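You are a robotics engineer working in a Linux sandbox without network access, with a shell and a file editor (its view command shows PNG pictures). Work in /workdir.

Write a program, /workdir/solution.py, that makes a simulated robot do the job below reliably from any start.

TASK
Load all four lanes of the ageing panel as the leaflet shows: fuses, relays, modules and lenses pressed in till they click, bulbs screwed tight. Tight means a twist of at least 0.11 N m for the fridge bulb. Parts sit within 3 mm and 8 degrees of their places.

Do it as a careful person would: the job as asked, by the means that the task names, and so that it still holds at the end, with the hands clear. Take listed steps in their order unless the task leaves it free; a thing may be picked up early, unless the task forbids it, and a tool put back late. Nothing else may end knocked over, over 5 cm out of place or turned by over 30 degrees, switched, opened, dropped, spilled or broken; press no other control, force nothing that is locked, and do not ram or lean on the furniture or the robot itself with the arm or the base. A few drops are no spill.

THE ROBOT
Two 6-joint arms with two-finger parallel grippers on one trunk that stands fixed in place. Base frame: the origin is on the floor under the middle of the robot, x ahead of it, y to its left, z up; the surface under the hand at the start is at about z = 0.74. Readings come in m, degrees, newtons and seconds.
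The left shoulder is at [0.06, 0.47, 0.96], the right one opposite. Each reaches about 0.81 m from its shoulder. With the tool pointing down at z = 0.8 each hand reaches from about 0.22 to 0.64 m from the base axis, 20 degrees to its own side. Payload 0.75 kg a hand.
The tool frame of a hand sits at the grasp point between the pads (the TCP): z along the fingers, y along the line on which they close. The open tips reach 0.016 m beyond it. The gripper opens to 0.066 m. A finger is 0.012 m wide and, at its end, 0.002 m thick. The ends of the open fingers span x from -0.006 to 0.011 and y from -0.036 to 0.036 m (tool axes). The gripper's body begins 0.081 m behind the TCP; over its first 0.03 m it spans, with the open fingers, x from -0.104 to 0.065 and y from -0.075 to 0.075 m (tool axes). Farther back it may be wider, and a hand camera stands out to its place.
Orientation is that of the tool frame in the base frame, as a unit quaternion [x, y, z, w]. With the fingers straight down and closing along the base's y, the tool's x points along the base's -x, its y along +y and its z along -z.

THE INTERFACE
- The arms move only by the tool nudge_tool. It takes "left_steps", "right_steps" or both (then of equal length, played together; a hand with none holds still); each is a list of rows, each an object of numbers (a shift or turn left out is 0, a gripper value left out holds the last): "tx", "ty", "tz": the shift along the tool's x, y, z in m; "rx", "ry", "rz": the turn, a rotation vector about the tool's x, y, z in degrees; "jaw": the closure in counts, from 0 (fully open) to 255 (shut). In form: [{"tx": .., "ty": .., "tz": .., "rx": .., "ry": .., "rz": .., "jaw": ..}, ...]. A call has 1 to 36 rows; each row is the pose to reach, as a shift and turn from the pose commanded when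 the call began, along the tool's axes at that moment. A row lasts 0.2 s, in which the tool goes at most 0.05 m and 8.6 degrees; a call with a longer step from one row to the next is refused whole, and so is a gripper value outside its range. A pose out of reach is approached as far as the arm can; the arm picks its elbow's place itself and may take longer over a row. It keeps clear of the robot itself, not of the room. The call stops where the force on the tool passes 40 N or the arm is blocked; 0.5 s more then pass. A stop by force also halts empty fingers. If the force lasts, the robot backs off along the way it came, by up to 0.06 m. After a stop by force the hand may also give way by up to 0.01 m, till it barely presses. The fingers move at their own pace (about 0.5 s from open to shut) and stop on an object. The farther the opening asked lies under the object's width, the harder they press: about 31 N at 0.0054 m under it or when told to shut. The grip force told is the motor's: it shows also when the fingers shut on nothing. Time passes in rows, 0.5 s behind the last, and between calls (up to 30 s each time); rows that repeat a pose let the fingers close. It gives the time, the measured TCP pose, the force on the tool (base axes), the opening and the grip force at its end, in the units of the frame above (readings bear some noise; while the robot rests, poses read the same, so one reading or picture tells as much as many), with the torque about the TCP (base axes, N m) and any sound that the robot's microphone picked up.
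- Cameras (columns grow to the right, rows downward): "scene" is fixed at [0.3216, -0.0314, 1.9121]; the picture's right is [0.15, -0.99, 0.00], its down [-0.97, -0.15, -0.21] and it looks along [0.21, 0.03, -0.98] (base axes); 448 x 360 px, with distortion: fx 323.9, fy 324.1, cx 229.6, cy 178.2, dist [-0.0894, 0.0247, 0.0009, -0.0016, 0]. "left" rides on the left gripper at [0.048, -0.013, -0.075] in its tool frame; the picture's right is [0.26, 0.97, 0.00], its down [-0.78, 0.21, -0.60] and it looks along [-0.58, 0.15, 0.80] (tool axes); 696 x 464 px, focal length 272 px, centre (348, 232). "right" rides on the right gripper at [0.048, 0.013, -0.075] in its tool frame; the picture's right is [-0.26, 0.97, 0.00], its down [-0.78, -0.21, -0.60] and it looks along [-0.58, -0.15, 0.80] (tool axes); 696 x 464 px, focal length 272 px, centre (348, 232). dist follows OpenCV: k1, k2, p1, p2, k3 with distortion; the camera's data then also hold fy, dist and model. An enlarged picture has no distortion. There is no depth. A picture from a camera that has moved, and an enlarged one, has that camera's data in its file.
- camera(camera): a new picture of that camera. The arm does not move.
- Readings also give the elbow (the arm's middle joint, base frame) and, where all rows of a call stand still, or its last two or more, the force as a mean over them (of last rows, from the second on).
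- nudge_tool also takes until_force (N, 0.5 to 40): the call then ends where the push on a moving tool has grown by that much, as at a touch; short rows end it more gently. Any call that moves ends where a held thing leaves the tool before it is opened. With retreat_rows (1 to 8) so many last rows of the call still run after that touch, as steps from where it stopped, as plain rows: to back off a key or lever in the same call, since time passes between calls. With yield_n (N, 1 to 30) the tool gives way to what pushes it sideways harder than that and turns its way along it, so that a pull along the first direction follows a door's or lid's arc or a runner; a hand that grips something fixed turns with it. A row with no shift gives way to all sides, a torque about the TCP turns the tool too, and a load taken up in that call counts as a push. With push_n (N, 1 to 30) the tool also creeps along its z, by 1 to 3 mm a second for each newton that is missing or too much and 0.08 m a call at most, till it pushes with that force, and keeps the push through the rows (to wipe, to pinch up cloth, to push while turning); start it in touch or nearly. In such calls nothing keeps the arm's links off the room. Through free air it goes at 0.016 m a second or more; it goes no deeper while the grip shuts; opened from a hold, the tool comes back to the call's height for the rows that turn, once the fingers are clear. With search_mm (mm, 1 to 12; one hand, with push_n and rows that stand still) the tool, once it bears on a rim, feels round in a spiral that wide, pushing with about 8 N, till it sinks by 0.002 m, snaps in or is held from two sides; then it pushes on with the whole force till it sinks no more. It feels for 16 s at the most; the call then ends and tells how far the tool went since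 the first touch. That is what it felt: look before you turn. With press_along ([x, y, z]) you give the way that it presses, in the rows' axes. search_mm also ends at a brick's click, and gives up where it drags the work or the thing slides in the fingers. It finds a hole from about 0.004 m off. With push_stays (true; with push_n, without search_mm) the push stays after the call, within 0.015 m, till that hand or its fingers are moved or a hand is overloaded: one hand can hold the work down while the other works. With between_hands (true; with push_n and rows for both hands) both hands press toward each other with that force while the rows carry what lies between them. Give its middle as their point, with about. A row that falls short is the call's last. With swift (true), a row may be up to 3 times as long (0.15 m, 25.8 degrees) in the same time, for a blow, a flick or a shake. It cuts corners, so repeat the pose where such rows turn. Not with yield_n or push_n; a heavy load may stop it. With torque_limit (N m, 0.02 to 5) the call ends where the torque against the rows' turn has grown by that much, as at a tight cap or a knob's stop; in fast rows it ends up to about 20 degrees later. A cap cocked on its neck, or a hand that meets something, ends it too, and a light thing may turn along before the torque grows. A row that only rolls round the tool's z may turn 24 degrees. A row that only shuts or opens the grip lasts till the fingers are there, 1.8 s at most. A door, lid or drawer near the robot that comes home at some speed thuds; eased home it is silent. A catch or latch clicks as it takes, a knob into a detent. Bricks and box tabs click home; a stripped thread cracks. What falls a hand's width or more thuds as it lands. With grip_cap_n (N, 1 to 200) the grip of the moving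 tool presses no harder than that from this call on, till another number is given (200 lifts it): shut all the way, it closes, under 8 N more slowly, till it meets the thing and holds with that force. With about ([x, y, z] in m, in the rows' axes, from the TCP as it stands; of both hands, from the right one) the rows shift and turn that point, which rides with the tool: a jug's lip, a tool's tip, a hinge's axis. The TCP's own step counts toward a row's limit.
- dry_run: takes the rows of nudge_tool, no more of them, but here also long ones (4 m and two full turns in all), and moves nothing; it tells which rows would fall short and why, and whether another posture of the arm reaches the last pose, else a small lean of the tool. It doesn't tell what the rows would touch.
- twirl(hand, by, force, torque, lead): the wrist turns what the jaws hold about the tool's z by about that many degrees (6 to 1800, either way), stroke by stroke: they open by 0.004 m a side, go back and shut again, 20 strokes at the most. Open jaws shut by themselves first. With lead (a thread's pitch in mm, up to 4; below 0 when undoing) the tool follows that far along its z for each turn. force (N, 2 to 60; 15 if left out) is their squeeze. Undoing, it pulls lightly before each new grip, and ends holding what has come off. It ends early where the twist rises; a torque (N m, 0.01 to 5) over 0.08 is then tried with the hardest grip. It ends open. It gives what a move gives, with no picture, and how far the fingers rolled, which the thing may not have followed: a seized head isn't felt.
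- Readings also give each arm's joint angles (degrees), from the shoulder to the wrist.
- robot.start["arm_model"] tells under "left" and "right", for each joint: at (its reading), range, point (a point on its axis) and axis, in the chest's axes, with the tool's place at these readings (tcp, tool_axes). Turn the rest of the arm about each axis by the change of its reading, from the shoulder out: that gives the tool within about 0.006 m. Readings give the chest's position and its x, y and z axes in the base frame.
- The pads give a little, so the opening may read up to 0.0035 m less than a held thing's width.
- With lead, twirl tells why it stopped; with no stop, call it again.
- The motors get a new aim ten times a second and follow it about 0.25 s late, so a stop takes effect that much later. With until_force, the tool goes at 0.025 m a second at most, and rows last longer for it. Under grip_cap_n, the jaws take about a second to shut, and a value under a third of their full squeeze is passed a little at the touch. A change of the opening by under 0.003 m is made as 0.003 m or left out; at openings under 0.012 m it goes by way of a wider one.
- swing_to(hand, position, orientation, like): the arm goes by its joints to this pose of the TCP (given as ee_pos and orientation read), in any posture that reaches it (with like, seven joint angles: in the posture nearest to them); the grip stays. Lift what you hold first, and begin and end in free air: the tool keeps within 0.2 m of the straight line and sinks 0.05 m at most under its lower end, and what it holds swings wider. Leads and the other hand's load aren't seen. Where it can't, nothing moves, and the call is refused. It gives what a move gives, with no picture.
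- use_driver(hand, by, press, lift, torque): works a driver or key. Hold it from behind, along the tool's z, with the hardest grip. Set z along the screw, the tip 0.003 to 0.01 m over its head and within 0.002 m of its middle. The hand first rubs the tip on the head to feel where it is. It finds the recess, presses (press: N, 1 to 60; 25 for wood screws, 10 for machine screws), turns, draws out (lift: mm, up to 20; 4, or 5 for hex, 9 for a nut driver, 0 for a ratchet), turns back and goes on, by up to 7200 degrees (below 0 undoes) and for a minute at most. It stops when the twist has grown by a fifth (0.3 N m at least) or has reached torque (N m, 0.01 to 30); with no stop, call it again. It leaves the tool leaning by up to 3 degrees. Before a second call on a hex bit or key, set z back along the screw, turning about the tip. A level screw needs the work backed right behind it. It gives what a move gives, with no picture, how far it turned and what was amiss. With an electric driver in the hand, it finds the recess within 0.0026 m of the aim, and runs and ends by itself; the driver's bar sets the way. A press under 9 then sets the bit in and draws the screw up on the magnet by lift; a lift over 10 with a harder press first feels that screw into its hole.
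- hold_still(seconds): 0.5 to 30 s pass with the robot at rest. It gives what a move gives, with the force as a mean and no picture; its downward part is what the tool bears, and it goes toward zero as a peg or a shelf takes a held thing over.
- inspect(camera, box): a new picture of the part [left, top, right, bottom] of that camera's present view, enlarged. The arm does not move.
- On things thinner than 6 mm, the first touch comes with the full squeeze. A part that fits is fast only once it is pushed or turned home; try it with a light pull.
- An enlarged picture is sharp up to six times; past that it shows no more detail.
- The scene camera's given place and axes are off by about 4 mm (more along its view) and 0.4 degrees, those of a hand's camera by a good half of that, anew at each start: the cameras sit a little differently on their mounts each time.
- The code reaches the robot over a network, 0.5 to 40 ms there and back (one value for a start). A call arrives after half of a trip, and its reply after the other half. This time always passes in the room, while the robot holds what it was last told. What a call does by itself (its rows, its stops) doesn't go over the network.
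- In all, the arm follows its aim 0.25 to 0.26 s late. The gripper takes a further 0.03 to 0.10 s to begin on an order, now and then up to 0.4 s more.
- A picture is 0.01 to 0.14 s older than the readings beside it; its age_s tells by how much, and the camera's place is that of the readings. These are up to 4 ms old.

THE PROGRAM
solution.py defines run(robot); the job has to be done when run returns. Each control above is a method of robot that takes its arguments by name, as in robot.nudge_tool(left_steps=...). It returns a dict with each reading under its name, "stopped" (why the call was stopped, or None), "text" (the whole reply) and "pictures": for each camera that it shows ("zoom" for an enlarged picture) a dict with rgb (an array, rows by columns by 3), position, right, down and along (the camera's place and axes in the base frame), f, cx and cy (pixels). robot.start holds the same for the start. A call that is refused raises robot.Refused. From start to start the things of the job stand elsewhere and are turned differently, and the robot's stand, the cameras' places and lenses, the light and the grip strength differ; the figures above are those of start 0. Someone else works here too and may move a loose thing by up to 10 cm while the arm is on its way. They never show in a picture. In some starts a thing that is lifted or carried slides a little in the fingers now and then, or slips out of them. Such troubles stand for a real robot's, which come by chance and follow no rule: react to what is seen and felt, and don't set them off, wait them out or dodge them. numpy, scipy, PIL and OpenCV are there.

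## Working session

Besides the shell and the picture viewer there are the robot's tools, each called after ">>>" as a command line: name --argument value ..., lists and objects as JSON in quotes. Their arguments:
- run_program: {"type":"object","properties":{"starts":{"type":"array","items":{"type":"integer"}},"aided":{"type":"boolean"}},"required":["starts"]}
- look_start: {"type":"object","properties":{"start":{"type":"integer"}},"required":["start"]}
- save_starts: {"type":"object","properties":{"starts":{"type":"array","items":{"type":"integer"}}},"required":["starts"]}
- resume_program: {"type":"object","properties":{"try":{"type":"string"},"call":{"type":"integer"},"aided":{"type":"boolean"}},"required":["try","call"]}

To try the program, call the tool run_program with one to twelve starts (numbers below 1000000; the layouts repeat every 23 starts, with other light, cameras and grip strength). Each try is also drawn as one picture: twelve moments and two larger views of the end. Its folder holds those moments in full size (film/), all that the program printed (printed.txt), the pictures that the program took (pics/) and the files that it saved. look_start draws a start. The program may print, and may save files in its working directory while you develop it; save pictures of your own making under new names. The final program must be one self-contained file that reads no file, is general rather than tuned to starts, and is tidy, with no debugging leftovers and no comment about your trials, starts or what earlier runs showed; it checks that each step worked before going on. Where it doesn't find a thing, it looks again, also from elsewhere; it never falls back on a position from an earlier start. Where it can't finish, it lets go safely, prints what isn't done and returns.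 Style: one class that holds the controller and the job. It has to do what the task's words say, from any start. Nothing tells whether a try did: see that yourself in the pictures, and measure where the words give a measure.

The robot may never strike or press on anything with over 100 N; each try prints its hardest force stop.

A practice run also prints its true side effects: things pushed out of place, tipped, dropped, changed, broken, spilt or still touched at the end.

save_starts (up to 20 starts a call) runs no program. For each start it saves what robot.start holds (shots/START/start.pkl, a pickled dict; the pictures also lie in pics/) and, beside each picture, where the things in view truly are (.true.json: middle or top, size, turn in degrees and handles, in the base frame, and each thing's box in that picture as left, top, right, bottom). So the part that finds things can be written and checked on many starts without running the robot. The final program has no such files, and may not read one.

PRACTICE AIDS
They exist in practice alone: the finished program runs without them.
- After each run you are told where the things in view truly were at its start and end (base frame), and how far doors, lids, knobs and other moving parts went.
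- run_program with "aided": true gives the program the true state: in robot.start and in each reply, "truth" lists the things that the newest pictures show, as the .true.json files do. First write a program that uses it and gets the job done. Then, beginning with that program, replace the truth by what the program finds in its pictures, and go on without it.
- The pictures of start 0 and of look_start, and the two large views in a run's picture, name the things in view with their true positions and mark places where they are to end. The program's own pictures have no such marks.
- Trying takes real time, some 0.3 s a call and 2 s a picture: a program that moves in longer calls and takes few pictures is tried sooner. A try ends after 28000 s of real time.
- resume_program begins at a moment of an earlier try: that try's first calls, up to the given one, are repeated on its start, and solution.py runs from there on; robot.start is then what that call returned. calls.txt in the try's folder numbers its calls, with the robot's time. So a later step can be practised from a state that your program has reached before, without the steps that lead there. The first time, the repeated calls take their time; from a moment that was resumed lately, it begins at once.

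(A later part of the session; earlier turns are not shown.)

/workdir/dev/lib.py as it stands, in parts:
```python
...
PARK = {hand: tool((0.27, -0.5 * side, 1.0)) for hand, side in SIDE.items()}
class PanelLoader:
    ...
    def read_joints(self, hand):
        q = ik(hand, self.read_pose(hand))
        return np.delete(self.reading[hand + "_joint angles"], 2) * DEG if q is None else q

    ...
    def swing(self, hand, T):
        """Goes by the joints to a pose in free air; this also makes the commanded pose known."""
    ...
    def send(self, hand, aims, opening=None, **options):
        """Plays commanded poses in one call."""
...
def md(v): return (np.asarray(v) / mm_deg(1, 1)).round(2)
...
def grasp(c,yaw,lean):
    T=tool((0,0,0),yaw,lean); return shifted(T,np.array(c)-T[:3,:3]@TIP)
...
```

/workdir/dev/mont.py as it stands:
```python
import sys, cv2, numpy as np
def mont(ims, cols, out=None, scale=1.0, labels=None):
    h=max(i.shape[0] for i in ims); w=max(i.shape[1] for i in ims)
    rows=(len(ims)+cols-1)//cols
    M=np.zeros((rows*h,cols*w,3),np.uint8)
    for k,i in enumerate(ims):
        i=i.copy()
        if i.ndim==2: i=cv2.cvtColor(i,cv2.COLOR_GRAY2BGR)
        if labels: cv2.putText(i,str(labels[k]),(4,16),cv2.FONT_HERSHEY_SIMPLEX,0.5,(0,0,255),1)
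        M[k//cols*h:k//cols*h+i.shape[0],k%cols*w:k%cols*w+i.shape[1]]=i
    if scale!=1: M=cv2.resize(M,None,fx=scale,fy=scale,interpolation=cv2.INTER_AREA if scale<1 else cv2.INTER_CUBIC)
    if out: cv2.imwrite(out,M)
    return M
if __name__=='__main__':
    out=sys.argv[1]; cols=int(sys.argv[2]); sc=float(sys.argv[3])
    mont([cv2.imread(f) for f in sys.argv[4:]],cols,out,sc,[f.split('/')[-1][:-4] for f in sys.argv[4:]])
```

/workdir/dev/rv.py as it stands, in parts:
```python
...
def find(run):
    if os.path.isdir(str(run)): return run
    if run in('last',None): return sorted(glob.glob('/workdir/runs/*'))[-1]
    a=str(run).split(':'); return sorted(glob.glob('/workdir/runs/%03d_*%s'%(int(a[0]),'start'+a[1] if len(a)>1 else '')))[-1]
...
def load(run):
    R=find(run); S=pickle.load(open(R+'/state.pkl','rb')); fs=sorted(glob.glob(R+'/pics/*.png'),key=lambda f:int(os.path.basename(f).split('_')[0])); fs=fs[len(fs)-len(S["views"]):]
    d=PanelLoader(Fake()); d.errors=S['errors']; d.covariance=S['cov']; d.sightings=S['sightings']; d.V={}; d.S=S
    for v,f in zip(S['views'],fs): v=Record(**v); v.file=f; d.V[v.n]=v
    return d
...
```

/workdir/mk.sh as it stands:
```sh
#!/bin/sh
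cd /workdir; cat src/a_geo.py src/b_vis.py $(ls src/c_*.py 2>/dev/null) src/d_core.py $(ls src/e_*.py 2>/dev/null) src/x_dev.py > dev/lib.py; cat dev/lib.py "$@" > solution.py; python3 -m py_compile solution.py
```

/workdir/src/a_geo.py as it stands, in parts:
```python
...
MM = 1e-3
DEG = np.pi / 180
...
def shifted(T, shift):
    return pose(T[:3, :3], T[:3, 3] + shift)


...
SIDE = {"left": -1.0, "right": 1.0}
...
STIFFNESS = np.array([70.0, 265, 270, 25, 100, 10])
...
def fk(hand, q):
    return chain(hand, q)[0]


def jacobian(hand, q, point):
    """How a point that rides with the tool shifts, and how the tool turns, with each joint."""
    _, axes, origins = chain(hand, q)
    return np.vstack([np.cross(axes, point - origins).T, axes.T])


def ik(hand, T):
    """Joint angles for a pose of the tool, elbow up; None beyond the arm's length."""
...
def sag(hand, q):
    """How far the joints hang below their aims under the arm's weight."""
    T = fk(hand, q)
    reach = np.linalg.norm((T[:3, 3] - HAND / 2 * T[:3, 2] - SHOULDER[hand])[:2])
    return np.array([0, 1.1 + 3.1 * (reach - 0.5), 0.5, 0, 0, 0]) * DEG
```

```bash
cd /workdir && sed -n '/=====/,$p' runs/017_start0/dev.txt | cut -c1-210
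```

```text
===== banded fuse
   #13 swing l 0  t 19.5 p [555.1 135.8 863.8] F [-6.6, 5.3, 1.1] [0.06, 0.13, 0.07] w 0.0661 0.0 
   #14 nudge l 5  t 21.0 p [578.4 135.7 794. ] F [-7.5, 6.5, 1.6] [0.08, 0.15, 0.08] w 0.0281 0.1 
   #15 nudge l 5  t 22.6 p [578.  137.2 767.6] F [-5.9, 4.9, 2.6] [0.1, 0.12, 0.11] w 0.0281 0.1 
   #16 nudge l 2  t 23.5 p [577.8 136.7 769.1] F [-5.5, 4.1, 0.0] [-0.11, -0.09, -0.09] w 0.0281 0.1 
   #17 nudge l 2  t 24.4 p [578.  136.2 769. ] F [3.4, -3.4, 0.4] [0.07, 0.12, 0.09] w 0.0281 0.0 
   #18 nudge l 2  t 25.4 p [578.1 136.3 768.2] F [3.7, -2.5, 0.6] [0.08, 0.1, 0.14] w 0.0281 0.1 
   #19 nudge l 2  t 26.3 p [577.1 137.3 767.8] F [-3.5, 3.1, -0.5] [-0.11, -0.14, -0.1] w 0.0281 0.2 
   #20 nudge l 2  t 27.2 p [578.  136.4 769. ] F [-5.0, 4.5, -0.1] [-0.13, -0.05, -0.07] w 0.0281 0.1 
   #21 nudge l 2  t 28.2 p [577.8 136.4 768. ] F [4.6, -4.7, -0.5] [0.07, 0.12, 0.14] w 0.0281 0.1 
miss [-0.72 -0.42 -1.19  0.03  0.04 -0.34]
   #22 nudge l 1  t 29.1 p [577.5 136.  768. ] F [4.1, -3.7, -0.3] [0.11, 0.07, 0.06] w 0.0128 31.1 
   #23 nudge l 5  t 30.6 p [577.1 135.6 845.3] F [2.4, -3.0, -4.5] [-0.05, -0.14, -0.04] w 0.0128 31.3 
   #25 nudge l 18  t 34.8 p [520.1  10.9 837.4] F [-11.8, 9.1, 0.5] [-0.07, -0.16, 0.06] w 0.0128 31.6 
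   sight 26 panel ('0.72 645', array([ 0.16,  0.66, -0.04,  0.05,  0.01,  0.15]))
   #27 nudge l 6  t 36.8 p [520.2  10.8 800.3] F [-3.1, 3.2, 2.5] [0.13, 0.1, -0.07] w 0.0128 30.9 
   #28 nudge l 2  t 37.8 p [519.9  10.2 797.9] F [7.0, -5.3, -1.6] [0.09, 0.04, -0.03] w 0.0128 30.6 
   #29 nudge l 2  t 38.7 p [520.1  10.1 798.1] F [0.6, 0.0, -1.4] [-0.12, -0.09, 0.03] w 0.0128 30.6 
   #30 nudge l 2  t 39.6 p [520.1  10.1 798.2] F [-1.7, 1.2, -1.9] [-0.13, -0.05, 0.02] w 0.0128 31.3 
   #31 nudge l 2  t 40.5 p [520.1  10.  798.3] F [-0.5, 1.5, -1.2] [-0.09, -0.02, 0.06] w 0.0128 31.0 
   #32 nudge l 2  t 41.5 p [520.2   9.9 798.4] F [-1.4, 1.0, -1.5] [-0.08, -0.02, 0.05] w 0.0128 31.0 
   #33 nudge l 2  t 42.4 p [520.3   9.7 800.4] F [2.4, -1.0, -0.4] [0.03, 0.11, 0.02] w 0.0128 30.9 
miss [-0.88 -0.38 -0.65  0.18  0.35 -0.16]
rel [-0.38  0.88 13.65  0.35 -0.18  0.16] lag [-0.1  -0.23  0.07 -0.11 -0.06  0.22] q [ 39.  64.  37.  22.  63. -60.]
   #35 nudge l 5  t 44.0 p [520.1   8.4 790.7] F [-10.0, 8.6, 4.6] [0.14, 0.06, -0.06] w 0.0128 30.5 
rel [ 0.92  0.76  3.94  0.48 -0.18 -0.29] lag [ 0.02 -1.23  0.48 -0.29  0.16 -0.08] q [ 39.  65.  37.  22.  62. -61.]
   #36 nudge l 3  t 45.1 p [519.9   8.3 789.8] F [5.2, -4.4, 7.9] [0.14, 0.16, -0.06] w 0.0128 31.2 
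rel [ 1.04  0.63  3.04  0.6  -0.26 -0.41] lag [ 0.06 -1.6   0.03  0.6  -0.34 -0.48] q [ 39.  65.  37.  23.  62. -61.]
   #37 nudge l 3  t 46.3 p [520.    8.3 789.3] F [1.5, -0.6, 11.8] [-0.05, 0.04, 0.01] w 0.0128 30.8 
rel [ 0.99  0.7   2.52  0.6  -0.1  -0.42] lag [ 0.09 -1.98 -0.58  1.04 -0.26 -0.32] q [ 39.  65.  37.  22.  62. -61.]
   #38 nudge l 3  t 47.4 p [520.    8.  788.8] F [-5.4, 3.0, 14.6] [-0.26, -0.05, 0.07] w 0.0128 30.7 
rel [ 1.07  0.79  1.92  0.96  0.47 -0.25] lag [ 0.33 -2.5  -1.02  0.78 -0.43  0.33] q [ 39.  65.  37.  21.  62. -60.]
   #39 nudge l 3  t 48.5 p [520.1   8.  788.7] F [-7.7, 5.0, 18.5] [-0.26, -0.02, 0.16] w 0.0128 30.6 
rel [ 1.03  0.79  1.81  0.86  0.64 -0.54] lag [ 0.33 -2.65 -2.19  1.28  0.16  0.33] q [ 39.  66.  36.  21.  63. -60.]
   #40 nudge l 3  t 49.7 p [519.7   7.6 786.3] F [0.4, -2.6, 20.0] [-0.07, 0.16, -0.01] w 0.0128 31.4 
rel [ 1.21  0.52 -0.69  1.33  1.23 -0.75] lag [ 0.59 -2.98 -2.65  1.09 -0.08  0.51] q [ 40.  66.  36.  21.  62. -60.]
   #41 nudge l 3  t 50.8 p [519.8   7.7 786.1] F [6.4, -7.8, 26.4] [-0.09, 0.27, 0.06] w 0.0128 30.5 
rel [ 1.16  0.73 -0.88  1.51  1.06 -0.78] lag [ 0.56 -3.81 -2.31  1.88 -0.74  0.18] q [ 40.  66.  36.  21.  62. -61.]
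   #42 nudge l 3  t 51.9 p [519.9   8.  785. ] F [5.1, -7.6, 27.7] [-0.21, 0.19, 0.05] w 0.0128 30.8 
rel [ 0.71  0.9  -2.04  1.77  1.47 -0.8 ] lag [ 0.68 -4.29 -2.68  1.95 -0.88  0.4 ] q [ 40.  66.  36.  20.  62. -60.]
   #44 nudge l 5  t 53.5 p [519.8   7.8 784.8] F [-2.9, 1.3, -4.3] [0.28, -0.08, -0.06] w 0.0128 31.2 
rel [ 1.33  0.38 -2.04  0.46  0.39 -0.56] lag [ 0.22  0.6  -1.12 -1.16  0.7   0.08] q [ 39.  66.  36.  22.  63. -61.]
   #45 nudge l 1  t 54.8 p [519.9   7.7 784.4] F [7.3, -5.4, -0.7] [0.13, 0.09, -0.07] w 0.0238 0.0 
rel [ 1.47  0.58 -2.43  0.61  0.24 -0.5 ] lag [ 0.22  0.4  -0.58 -1.03  0.17 -0.12] q [ 39.  66.  36.  22.  62. -61.]
   #47 nudge l 5  t 56.4 p [520.4  10.2 845.3] F [4.9, -3.8, -3.4] [-0.13, -0.09, 0.1] w 0.0238 0.0 
rel [-1.01  0.22 58.57 -0.05  0.27  0.09] lag [ 0.1   0.96  0.39  0.   -0.13 -0.07] q [ 39.  62.  33.  21.  69. -57.]
===== blue relay
   #49 swing l 0  t 59.5 p [445.9 202.1 865.9] F [4.7, -3.8, -3.2] [0.04, -0.06, 0.16] w 0.0238 0.0 
   #50 nudge l 5  t 61.0 p [463.6 200.2 804.4] F [-4.1, 3.5, 3.3] [-0.06, 0.13, -0.01] w 0.0418 0.0 
   #51 nudge l 5  t 62.5 p [464.2 199.1 778.7] F [-4.2, 3.0, 4.0] [-0.01, 0.16, -0.01] w 0.0418 0.0 
   #52 nudge l 2  t 63.5 p [462.1 199.8 776.2] F [-2.7, 0.3, -0.8] [0.01, -0.19, 0.02] w 0.0418 0.0 
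   #53 nudge l 2  t 64.4 p [463.4 200.  780.7] F [4.6, -3.0, -5.8] [0.04, 0.11, -0.1] w 0.0418 0.1 
   #54 nudge l 2  t 65.3 p [462.3 199.7 779.8] F [-1.9, 0.1, -1.1] [0.02, -0.16, 0.04] w 0.0418 0.0 
   #55 nudge l 2  t 66.2 p [462.1 199.6 779.6] F [-1.8, 1.1, -0.6] [0.0, -0.19, 0.02] w 0.0418 0.1 
   #56 nudge l 2  t 67.2 p [463.3 199.7 780.4] F [0.0, -1.1, 0.8] [0.0, 0.18, 0.05] w 0.0418 0.0 
   #57 nudge l 2  t 68.1 p [463.1 199.6 780. ] F [-1.7, 0.2, -0.4] [0.01, -0.1, 0.05] w 0.0418 0.0 
miss [-0.28  0.95 -0.47  0.32 -0.48  0.28]
   #58 nudge l 1  t 69.0 p [463.5 199.8 779.9] F [-0.5, 0.4, 0.0] [0.01, -0.18, 0.15] w 0.027 31.1 
   #59 nudge l 5  t 70.6 p [463.6 201.5 858.2] F [0.9, -1.1, -2.7] [0.08, -0.09, 0.09] w 0.027 30.7 
   #61 nudge l 12  t 73.5 p [556.9   3.7 857. ] F [-8.7, 12.0, 1.4] [-0.05, -0.08, -0.12] w 0.027 31.1 
   sight 62 panel ('0.87 787', array([-0.57, -0.69, -0.25,  0.02, -0.17, -0.14]))
   #63 nudge l 6  t 75.5 p [555.3   4.2 816.7] F [-4.1, 6.2, 3.4] [0.06, 0.12, 0.15] w 0.027 31.1 
   #64 nudge l 2  t 76.5 p [556.2   3.1 817.8] F [1.6, -2.8, -1.0] [0.11, 0.01, 0.09] w 0.027 31.4 
   #65 nudge l 2  t 77.4 p [556.    3.4 817.6] F [2.0, -3.6, -3.3] [-0.05, -0.07, -0.07] w 0.027 30.8 
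miss [ 0.2   0.06  0.82  0.01 -0.16 -0.05]
rel [-0.2  -0.06 11.18 -0.01  0.16  0.05] lag [-0.02  0.14 -0.29  0.36 -0.01 -0.12] q [ 53.  65.  40. -46.  54.  72.]
   #67 nudge l 4  t 78.8 p [557.3   2.8 812.8] F [-0.6, 1.0, 5.0] [0.13, 0.12, 0.17] w 0.027 31.5 
rel [ 1.66 -0.79  6.45 -0.36 -0.56  0.06] lag [-0.01 -1.46 -0.1  -0.2   0.11  0.15] q [ 53.  65.  40. -47.  53.  74.]
   #68 nudge l 3  t 79.9 p [557.9   2.9 812.9] F [-6.8, 11.6, 9.1] [0.1, -0.21, -0.08] w 0.027 31.1 
rel [ 2.   -0.94  6.55 -0.67 -0.21  0.18] lag [-0.15 -1.72 -0.33 -0.72  0.04 -0.16] q [ 53.  66.  40. -47.  53.  73.]
   #69 nudge l 3  t 81.0 p [558.2   3.1 812.9] F [-3.6, 5.7, 13.3] [0.18, -0.31, -0.05] w 0.027 30.5 
rel [ 2.13 -0.82  6.56 -0.69  0.04 -0.08] lag [-0.27 -2.42 -0.53 -1.41 -0.24 -0.66] q [ 53.  65.  40. -46.  53.  73.]
   #70 nudge l 3  t 82.2 p [557.4   2.6 811.9] F [1.5, -1.3, 16.5] [0.25, -0.32, -0.06] w 0.027 31.1 
rel [ 1.05 -1.45  5.55 -0.84  0.4  -0.02] lag [-0.26 -2.88 -1.08 -1.99 -0.2  -0.87] q [ 53.  66.  40. -46.  53.  72.]
   #71 nudge l 3  t 83.3 p [557.2   3.  811.5] F [1.9, -2.2, 23.8] [0.31, -0.28, -0.06] w 0.027 30.9 
rel [ 0.49 -1.42  5.15 -1.33  0.91  0.28] lag [-0.39 -3.58 -1.35 -2.36 -0.31 -0.88] q [ 53.  65.  40. -45.  53.  72.]
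   #72 nudge l 3  t 84.4 p [545.7   3.4 791.4] F [-2.7, 0.3, 21.2] [0.39, -0.15, 0.08] w 0.027 30.8 
rel [-12.82  -0.65 -15.17  -0.81   3.28   0.9 ] lag [ 0.19 -3.15 -0.84 -1.99  0.09 -0.26] q [ 53.  66.  41. -44.  54.  73.]
   #73 nudge l 3  t 85.6 p [545.9   3.7 791.4] F [-8.9, 10.9, 25.5] [0.32, -0.31, -0.09] w 0.027 31.4 
rel [-13.21  -0.6  -15.13  -0.98   4.1    0.7 ] lag [-0.06 -3.78 -1.46 -1.77  0.09 -1.44] q [ 53.  66.  40. -42.  54.  72.]
   #74 nudge l 3  t 86.7 p [546.1   3.9 791.5] F [-9.8, 12.4, 30.5] [0.44, -0.37, -0.14] w 0.027 31.2 
rel [-13.28  -0.55 -15.02  -1.14   4.46   0.75] lag [-0.18 -4.34 -2.02 -2.28  0.15 -1.85] q [ 53.  66.  40. -42.  54.  72.]
   #76 nudge l 5  t 88.3 p [556.2   3.  803.6] F [-2.2, 1.8, -2.5] [-0.07, 0.05, -0.03] w 0.027 30.7 
rel [ 0.39  0.08 -2.83  0.6  -0.35 -0.16] lag [ 0.14  0.51 -0.27  0.35  0.48 -0.19] q [ 53.  67.  39. -47.  54.  73.]
   #77 nudge l 1  t 89.2 p [556.8   2.2 804. ] F [7.5, -11.0, -3.7] [0.07, 0.09, 0.12] w 0.038 0.1 
rel [ 1.08 -1.05 -2.38  0.13 -0.46 -0.22] lag [ 0.08  0.41 -0.11  0.33  0.    0.11] q [ 53.  67.  40. -48.  53.  73.]
   #79 nudge l 5  t 90.8 p [555.8   4.1 864.9] F [2.9, -3.0, -4.5] [-0.09, -0.11, -0.1] w 0.038 0.2 
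rel [-0.59  0.18 58.5  -0.17  0.31 -0.04] lag [-0.01  0.72  0.81  0.1  -0.5   0.22] q [ 53.  61.  39. -43.  58.  68.]
   #81 swing l 0  t 93.1 p [451.7 240.1 916.2] F [4.4, -5.5, -2.5] [0.05, 0.02, 0.15] w 0.038 0.0 
   #82 nudge l 1  t 94.0 p [451.4 240.4 916. ] F [3.6, -3.1, -3.3] [-0.08, -0.03, -0.11] w 0.0658 0.1 
   #84 hold_ r 0 {'seconds': 0.5} t 95.0 p [ 270.4 -500.4 1000.4] F [-0.3, -0.2, -0.2] [0.0, -0.01, 0.02] w 0.0661 0.0 
[]
```

```bash
cd /workdir && python3 dev/rv.py last 3 1.3 c 24 34 43 46 48 60 66 75 80
```

```text
(no output)
```

View /workdir/v/a.png

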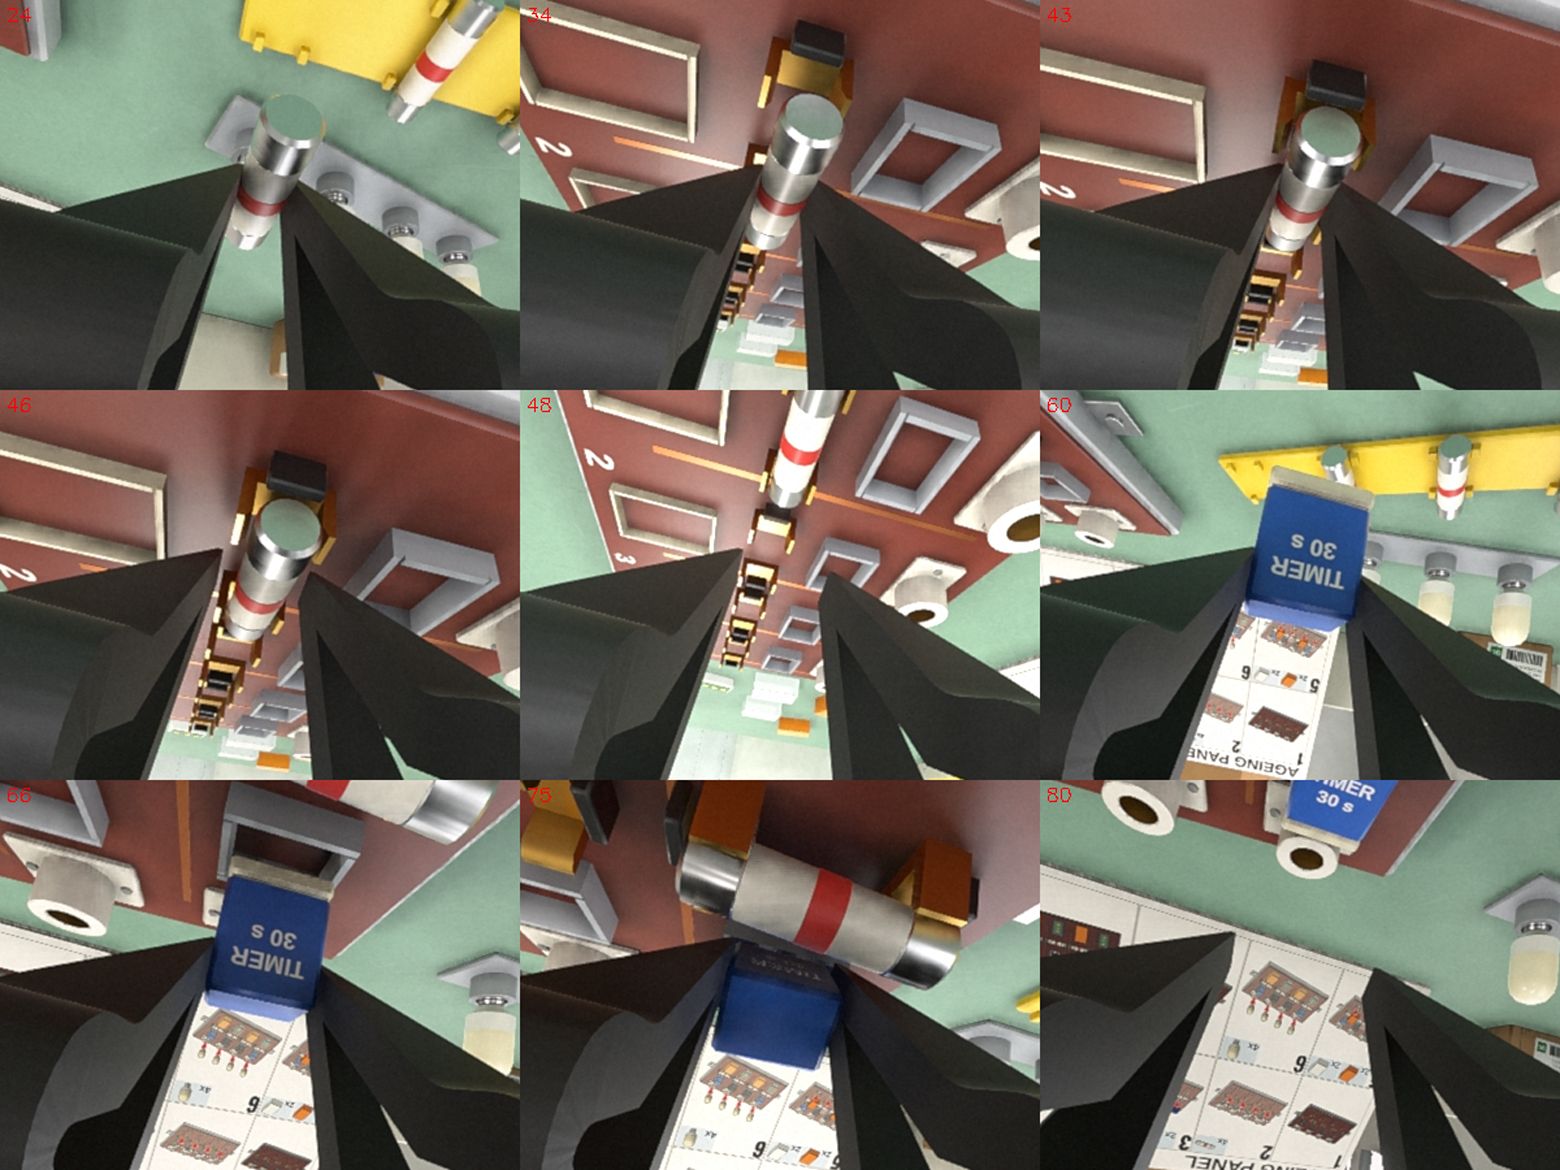

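```bash
cd /workdir && cat dev/e4.py | head -60; echo ....; cat dev/srv5.py | head -50; ls runs/009_start0 runs/010_start0 runs/011_start0 runs/012_start0
```

```text
def run(robot):
    d=Dev(robot); out=[]
    h,T0='right',tool([0.47,-0.10,0.86],0,22)
    d.swing(h,T0); q0=ik(h,T0)
    try:
        for j in (5,4,3,0):
            for k in [0,0,.15,.3,.45,.6,.75,.9,1.05,1.2,1.05,.9,.75,.6,.45,.3,.15,0]:
                q=q0.copy(); q[j]+=np.radians(k); r=d.path(h,[fk(h,q)]*2); out.append((h,j,q,r))
        for k in range(8):
            r=d.path(h,[fk(h,q)]*2); out.append((h,9,q,r))
    finally: pickle.dump(out,open('out.pkl','wb'))
....
import sys; sys.path.insert(0,'dev')
from kin import *
for run in ('008_start0','008_start5','008_start10'):
  L=pickle.load(open(f'runs/{run}/log.pkl','rb'))
  for h in SIDE:
    D=[]; prev=None
    for name,kw,r,cmd,ps in L:
        if 'left_ee_pos' not in r: continue
        q=ik(h,read_pose(r,h)); qc=ik(h,cmd[h])
        if q is None or qc is None: prev=None; continue
        if prev is not None and (kw.get('hand')==h or h+'_steps' in kw) and np.abs(q-qc).max()<0.1:
            W=read_pose(r,h); W=W[:3,3]-W[:3,2]*HAND*0.5-shoulder(h)
            D.append((np.degrees(q-prev),np.degrees(q-qc),np.hypot(*W[:2])))
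        prev=q
    dq,e,rr=map(np.array,zip(*D)); s=''
    for j in range(6):
        k=np.abs(dq[:,j])>0.4; A=np.c_[np.ones(k.sum()),np.sign(dq[k,j]),rr[k]-0.5]; c=np.linalg.lstsq(A,e[k,j],rcond=None)[0]
        s+=' | %5.2f %5.2f %4.1f (%.2f)'%(*c,(e[k,j]-A@c).std())
    print(run[-7:],h[0],s)
runs/009_start0:
calls.txt
film
film.png
pics
printed.txt
solution.py

runs/010_start0:
calls.txt
film
film.png
pics
printed.txt
solution.py

runs/011_start0:
calls.txt
film
film.png
out.pkl
pics
printed.txt
solution.py

runs/012_start0:
calls.txt
film
film.png
out.pkl
pics
printed.txt
solution.py
```

```bash
cd /workdir && cat > dev/e10.py <<'EOF'
def go(d):
    rng=np.random.default_rng(1); out=[]
    for h,p,yaw,lean in (('left',(0.563,0.005,0.83),0,45),('right',(0.47,-0.2,0.83),90,25)):
        T=grasp(p,yaw,lean); d.swing(h,T); A=d.aim[h]
        def rec(tag):
            r0=d.reading; q0=d.read_joints(h); r=d.reading=d.robot.hold_still(seconds=4)
            out.append(dict(h=h,tag=tag,aim=ik(h,d.aim[h]),q0=q0,q=d.read_joints(h),F=np.r_[r[h+'_force'],r[h+'_moment']],F0=np.r_[r0[h+'_force'],r0[h+'_moment']]))
        for k in range(5): d.send(h,[A]*2); rec('zero')
        for k in range(10): d.send(h,[shifted(A,rng.normal(size=3)*0.03*MM)]*2); rec('tiny')
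        for k in range(10): d.send(h,[shifted(A,rng.normal(size=3)*0.5*MM)]*2); rec('small')
        for k in range(10): d.send(h,[shifted(A,rng.normal(size=3)*3*MM)]*2); rec('big')
        for k in range(10): d.send(h,[shifted(A,[0,0,0.01]),shifted(A,[0,0,0.005]),A,A]); rec('down')
        d.swing(h,PARK[h])
    pickle.dump(out,open('k.pkl','wb'))
EOF
./mk.sh dev/e10.py
cat > dev/k2.py <<'EOF'
from rv import *
out=pickle.load(open(find('last')+'/k.pkl','rb'))
for h in SIDE:
    o=[a for a in out if a['h']==h]; q=o[0]['q']; J=jacobian(h,q,fk(h,q)[:3,3]); print(h,(q/DEG).round())
    for a in o:
        tau=J.T@a['F']; e=a['q']-a['aim']-sag(h,a['q'])-tau/STIFFNESS
        print('%-5s'%a['tag'],(e/DEG).round(2),md(J@e),'lag',((a['q']-a['aim']-sag(h,a['q']))/DEG).round(2),'dp',md(J@(a['q']-q))[:3],'creep',md(J@(a['q']-a['q0']))[:3].round(1))
EOF
```

```text
(no output)
```

>>> run_program --starts '[0]'

```text
start 0: the program ran to its end; ended at 507 s after 184 calls; force stops 0; side effects: none; picture: runs/018_start0/film.png
truly, at the start (base frame, m): banded fuse middle [0.544, 0.303, 0.753], turned 12.0 degrees; banded fuse middle [0.556, 0.247, 0.753], turned 12.0 degrees; banded fuse middle [0.567, 0.192, 0.753], turned 12.0 degrees; banded fuse middle [0.579, 0.133, 0.753], turned 12.0 degrees; blue relay middle [0.349, 0.263, 0.758], turned -117.0 degrees; black relay middle [0.361, 0.069, 0.758], turned -86.0 degrees; black relay middle [0.352, 0.02, 0.758], turned -123.0 degrees; blue relay middle [0.471, 0.199, 0.758], turned -109.0 degrees; chip module middle [0.446, -0.334, 0.746], turned -121.0 degrees; chip module middle [0.511, -0.371, 0.746], turned -100.0 degrees; chip module middle [0.393, -0.405, 0.746], turned -88.0 degrees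; chip module middle [0.421, -0.515, 0.746], turned -80.0 degrees; clear lens middle [0.584, -0.338, 0.751], turned -86.0 degrees; orange lens middle [0.683, -0.37, 0.751], turned -106.0 degrees; clear lens middle [0.587, -0.444, 0.751], turned -91.0 degrees; orange lens middle [0.662, -0.528, 0.751], turned -76.0 degrees
truly, at the end (base frame, m): banded fuse middle [0.544, 0.303, 0.753], turned 12.0 degrees; banded fuse middle [0.556, 0.247, 0.753], turned 12.0 degrees; banded fuse middle [0.567, 0.192, 0.753], turned 12.0 degrees; banded fuse middle [0.579, 0.133, 0.753], turned 12.0 degrees; blue relay middle [0.349, 0.263, 0.758], turned -117.0 degrees; black relay middle [0.361, 0.069, 0.758], turned -86.0 degrees; black relay middle [0.352, 0.02, 0.758], turned -123.0 degrees; blue relay middle [0.471, 0.199, 0.758], turned -109.0 degrees; chip module middle [0.446, -0.334, 0.746], turned -121.0 degrees; chip module middle [0.511, -0.371, 0.746], turned -100.0 degrees; chip module middle [0.393, -0.405, 0.746], turned -88.0 degrees; chip module middle [0.421, -0.515, 0.746], turned -80.0 degrees; clear lens middle [0.584, -0.338, 0.751], turned -86.0 degrees; orange lens middle [0.683, -0.37, 0.751], turned -106.0 degrees; clear lens middle [0.587, -0.444, 0.751], turned -91.0 degrees; orange lens middle [0.662, -0.528, 0.751], turned -76.0 degrees
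```

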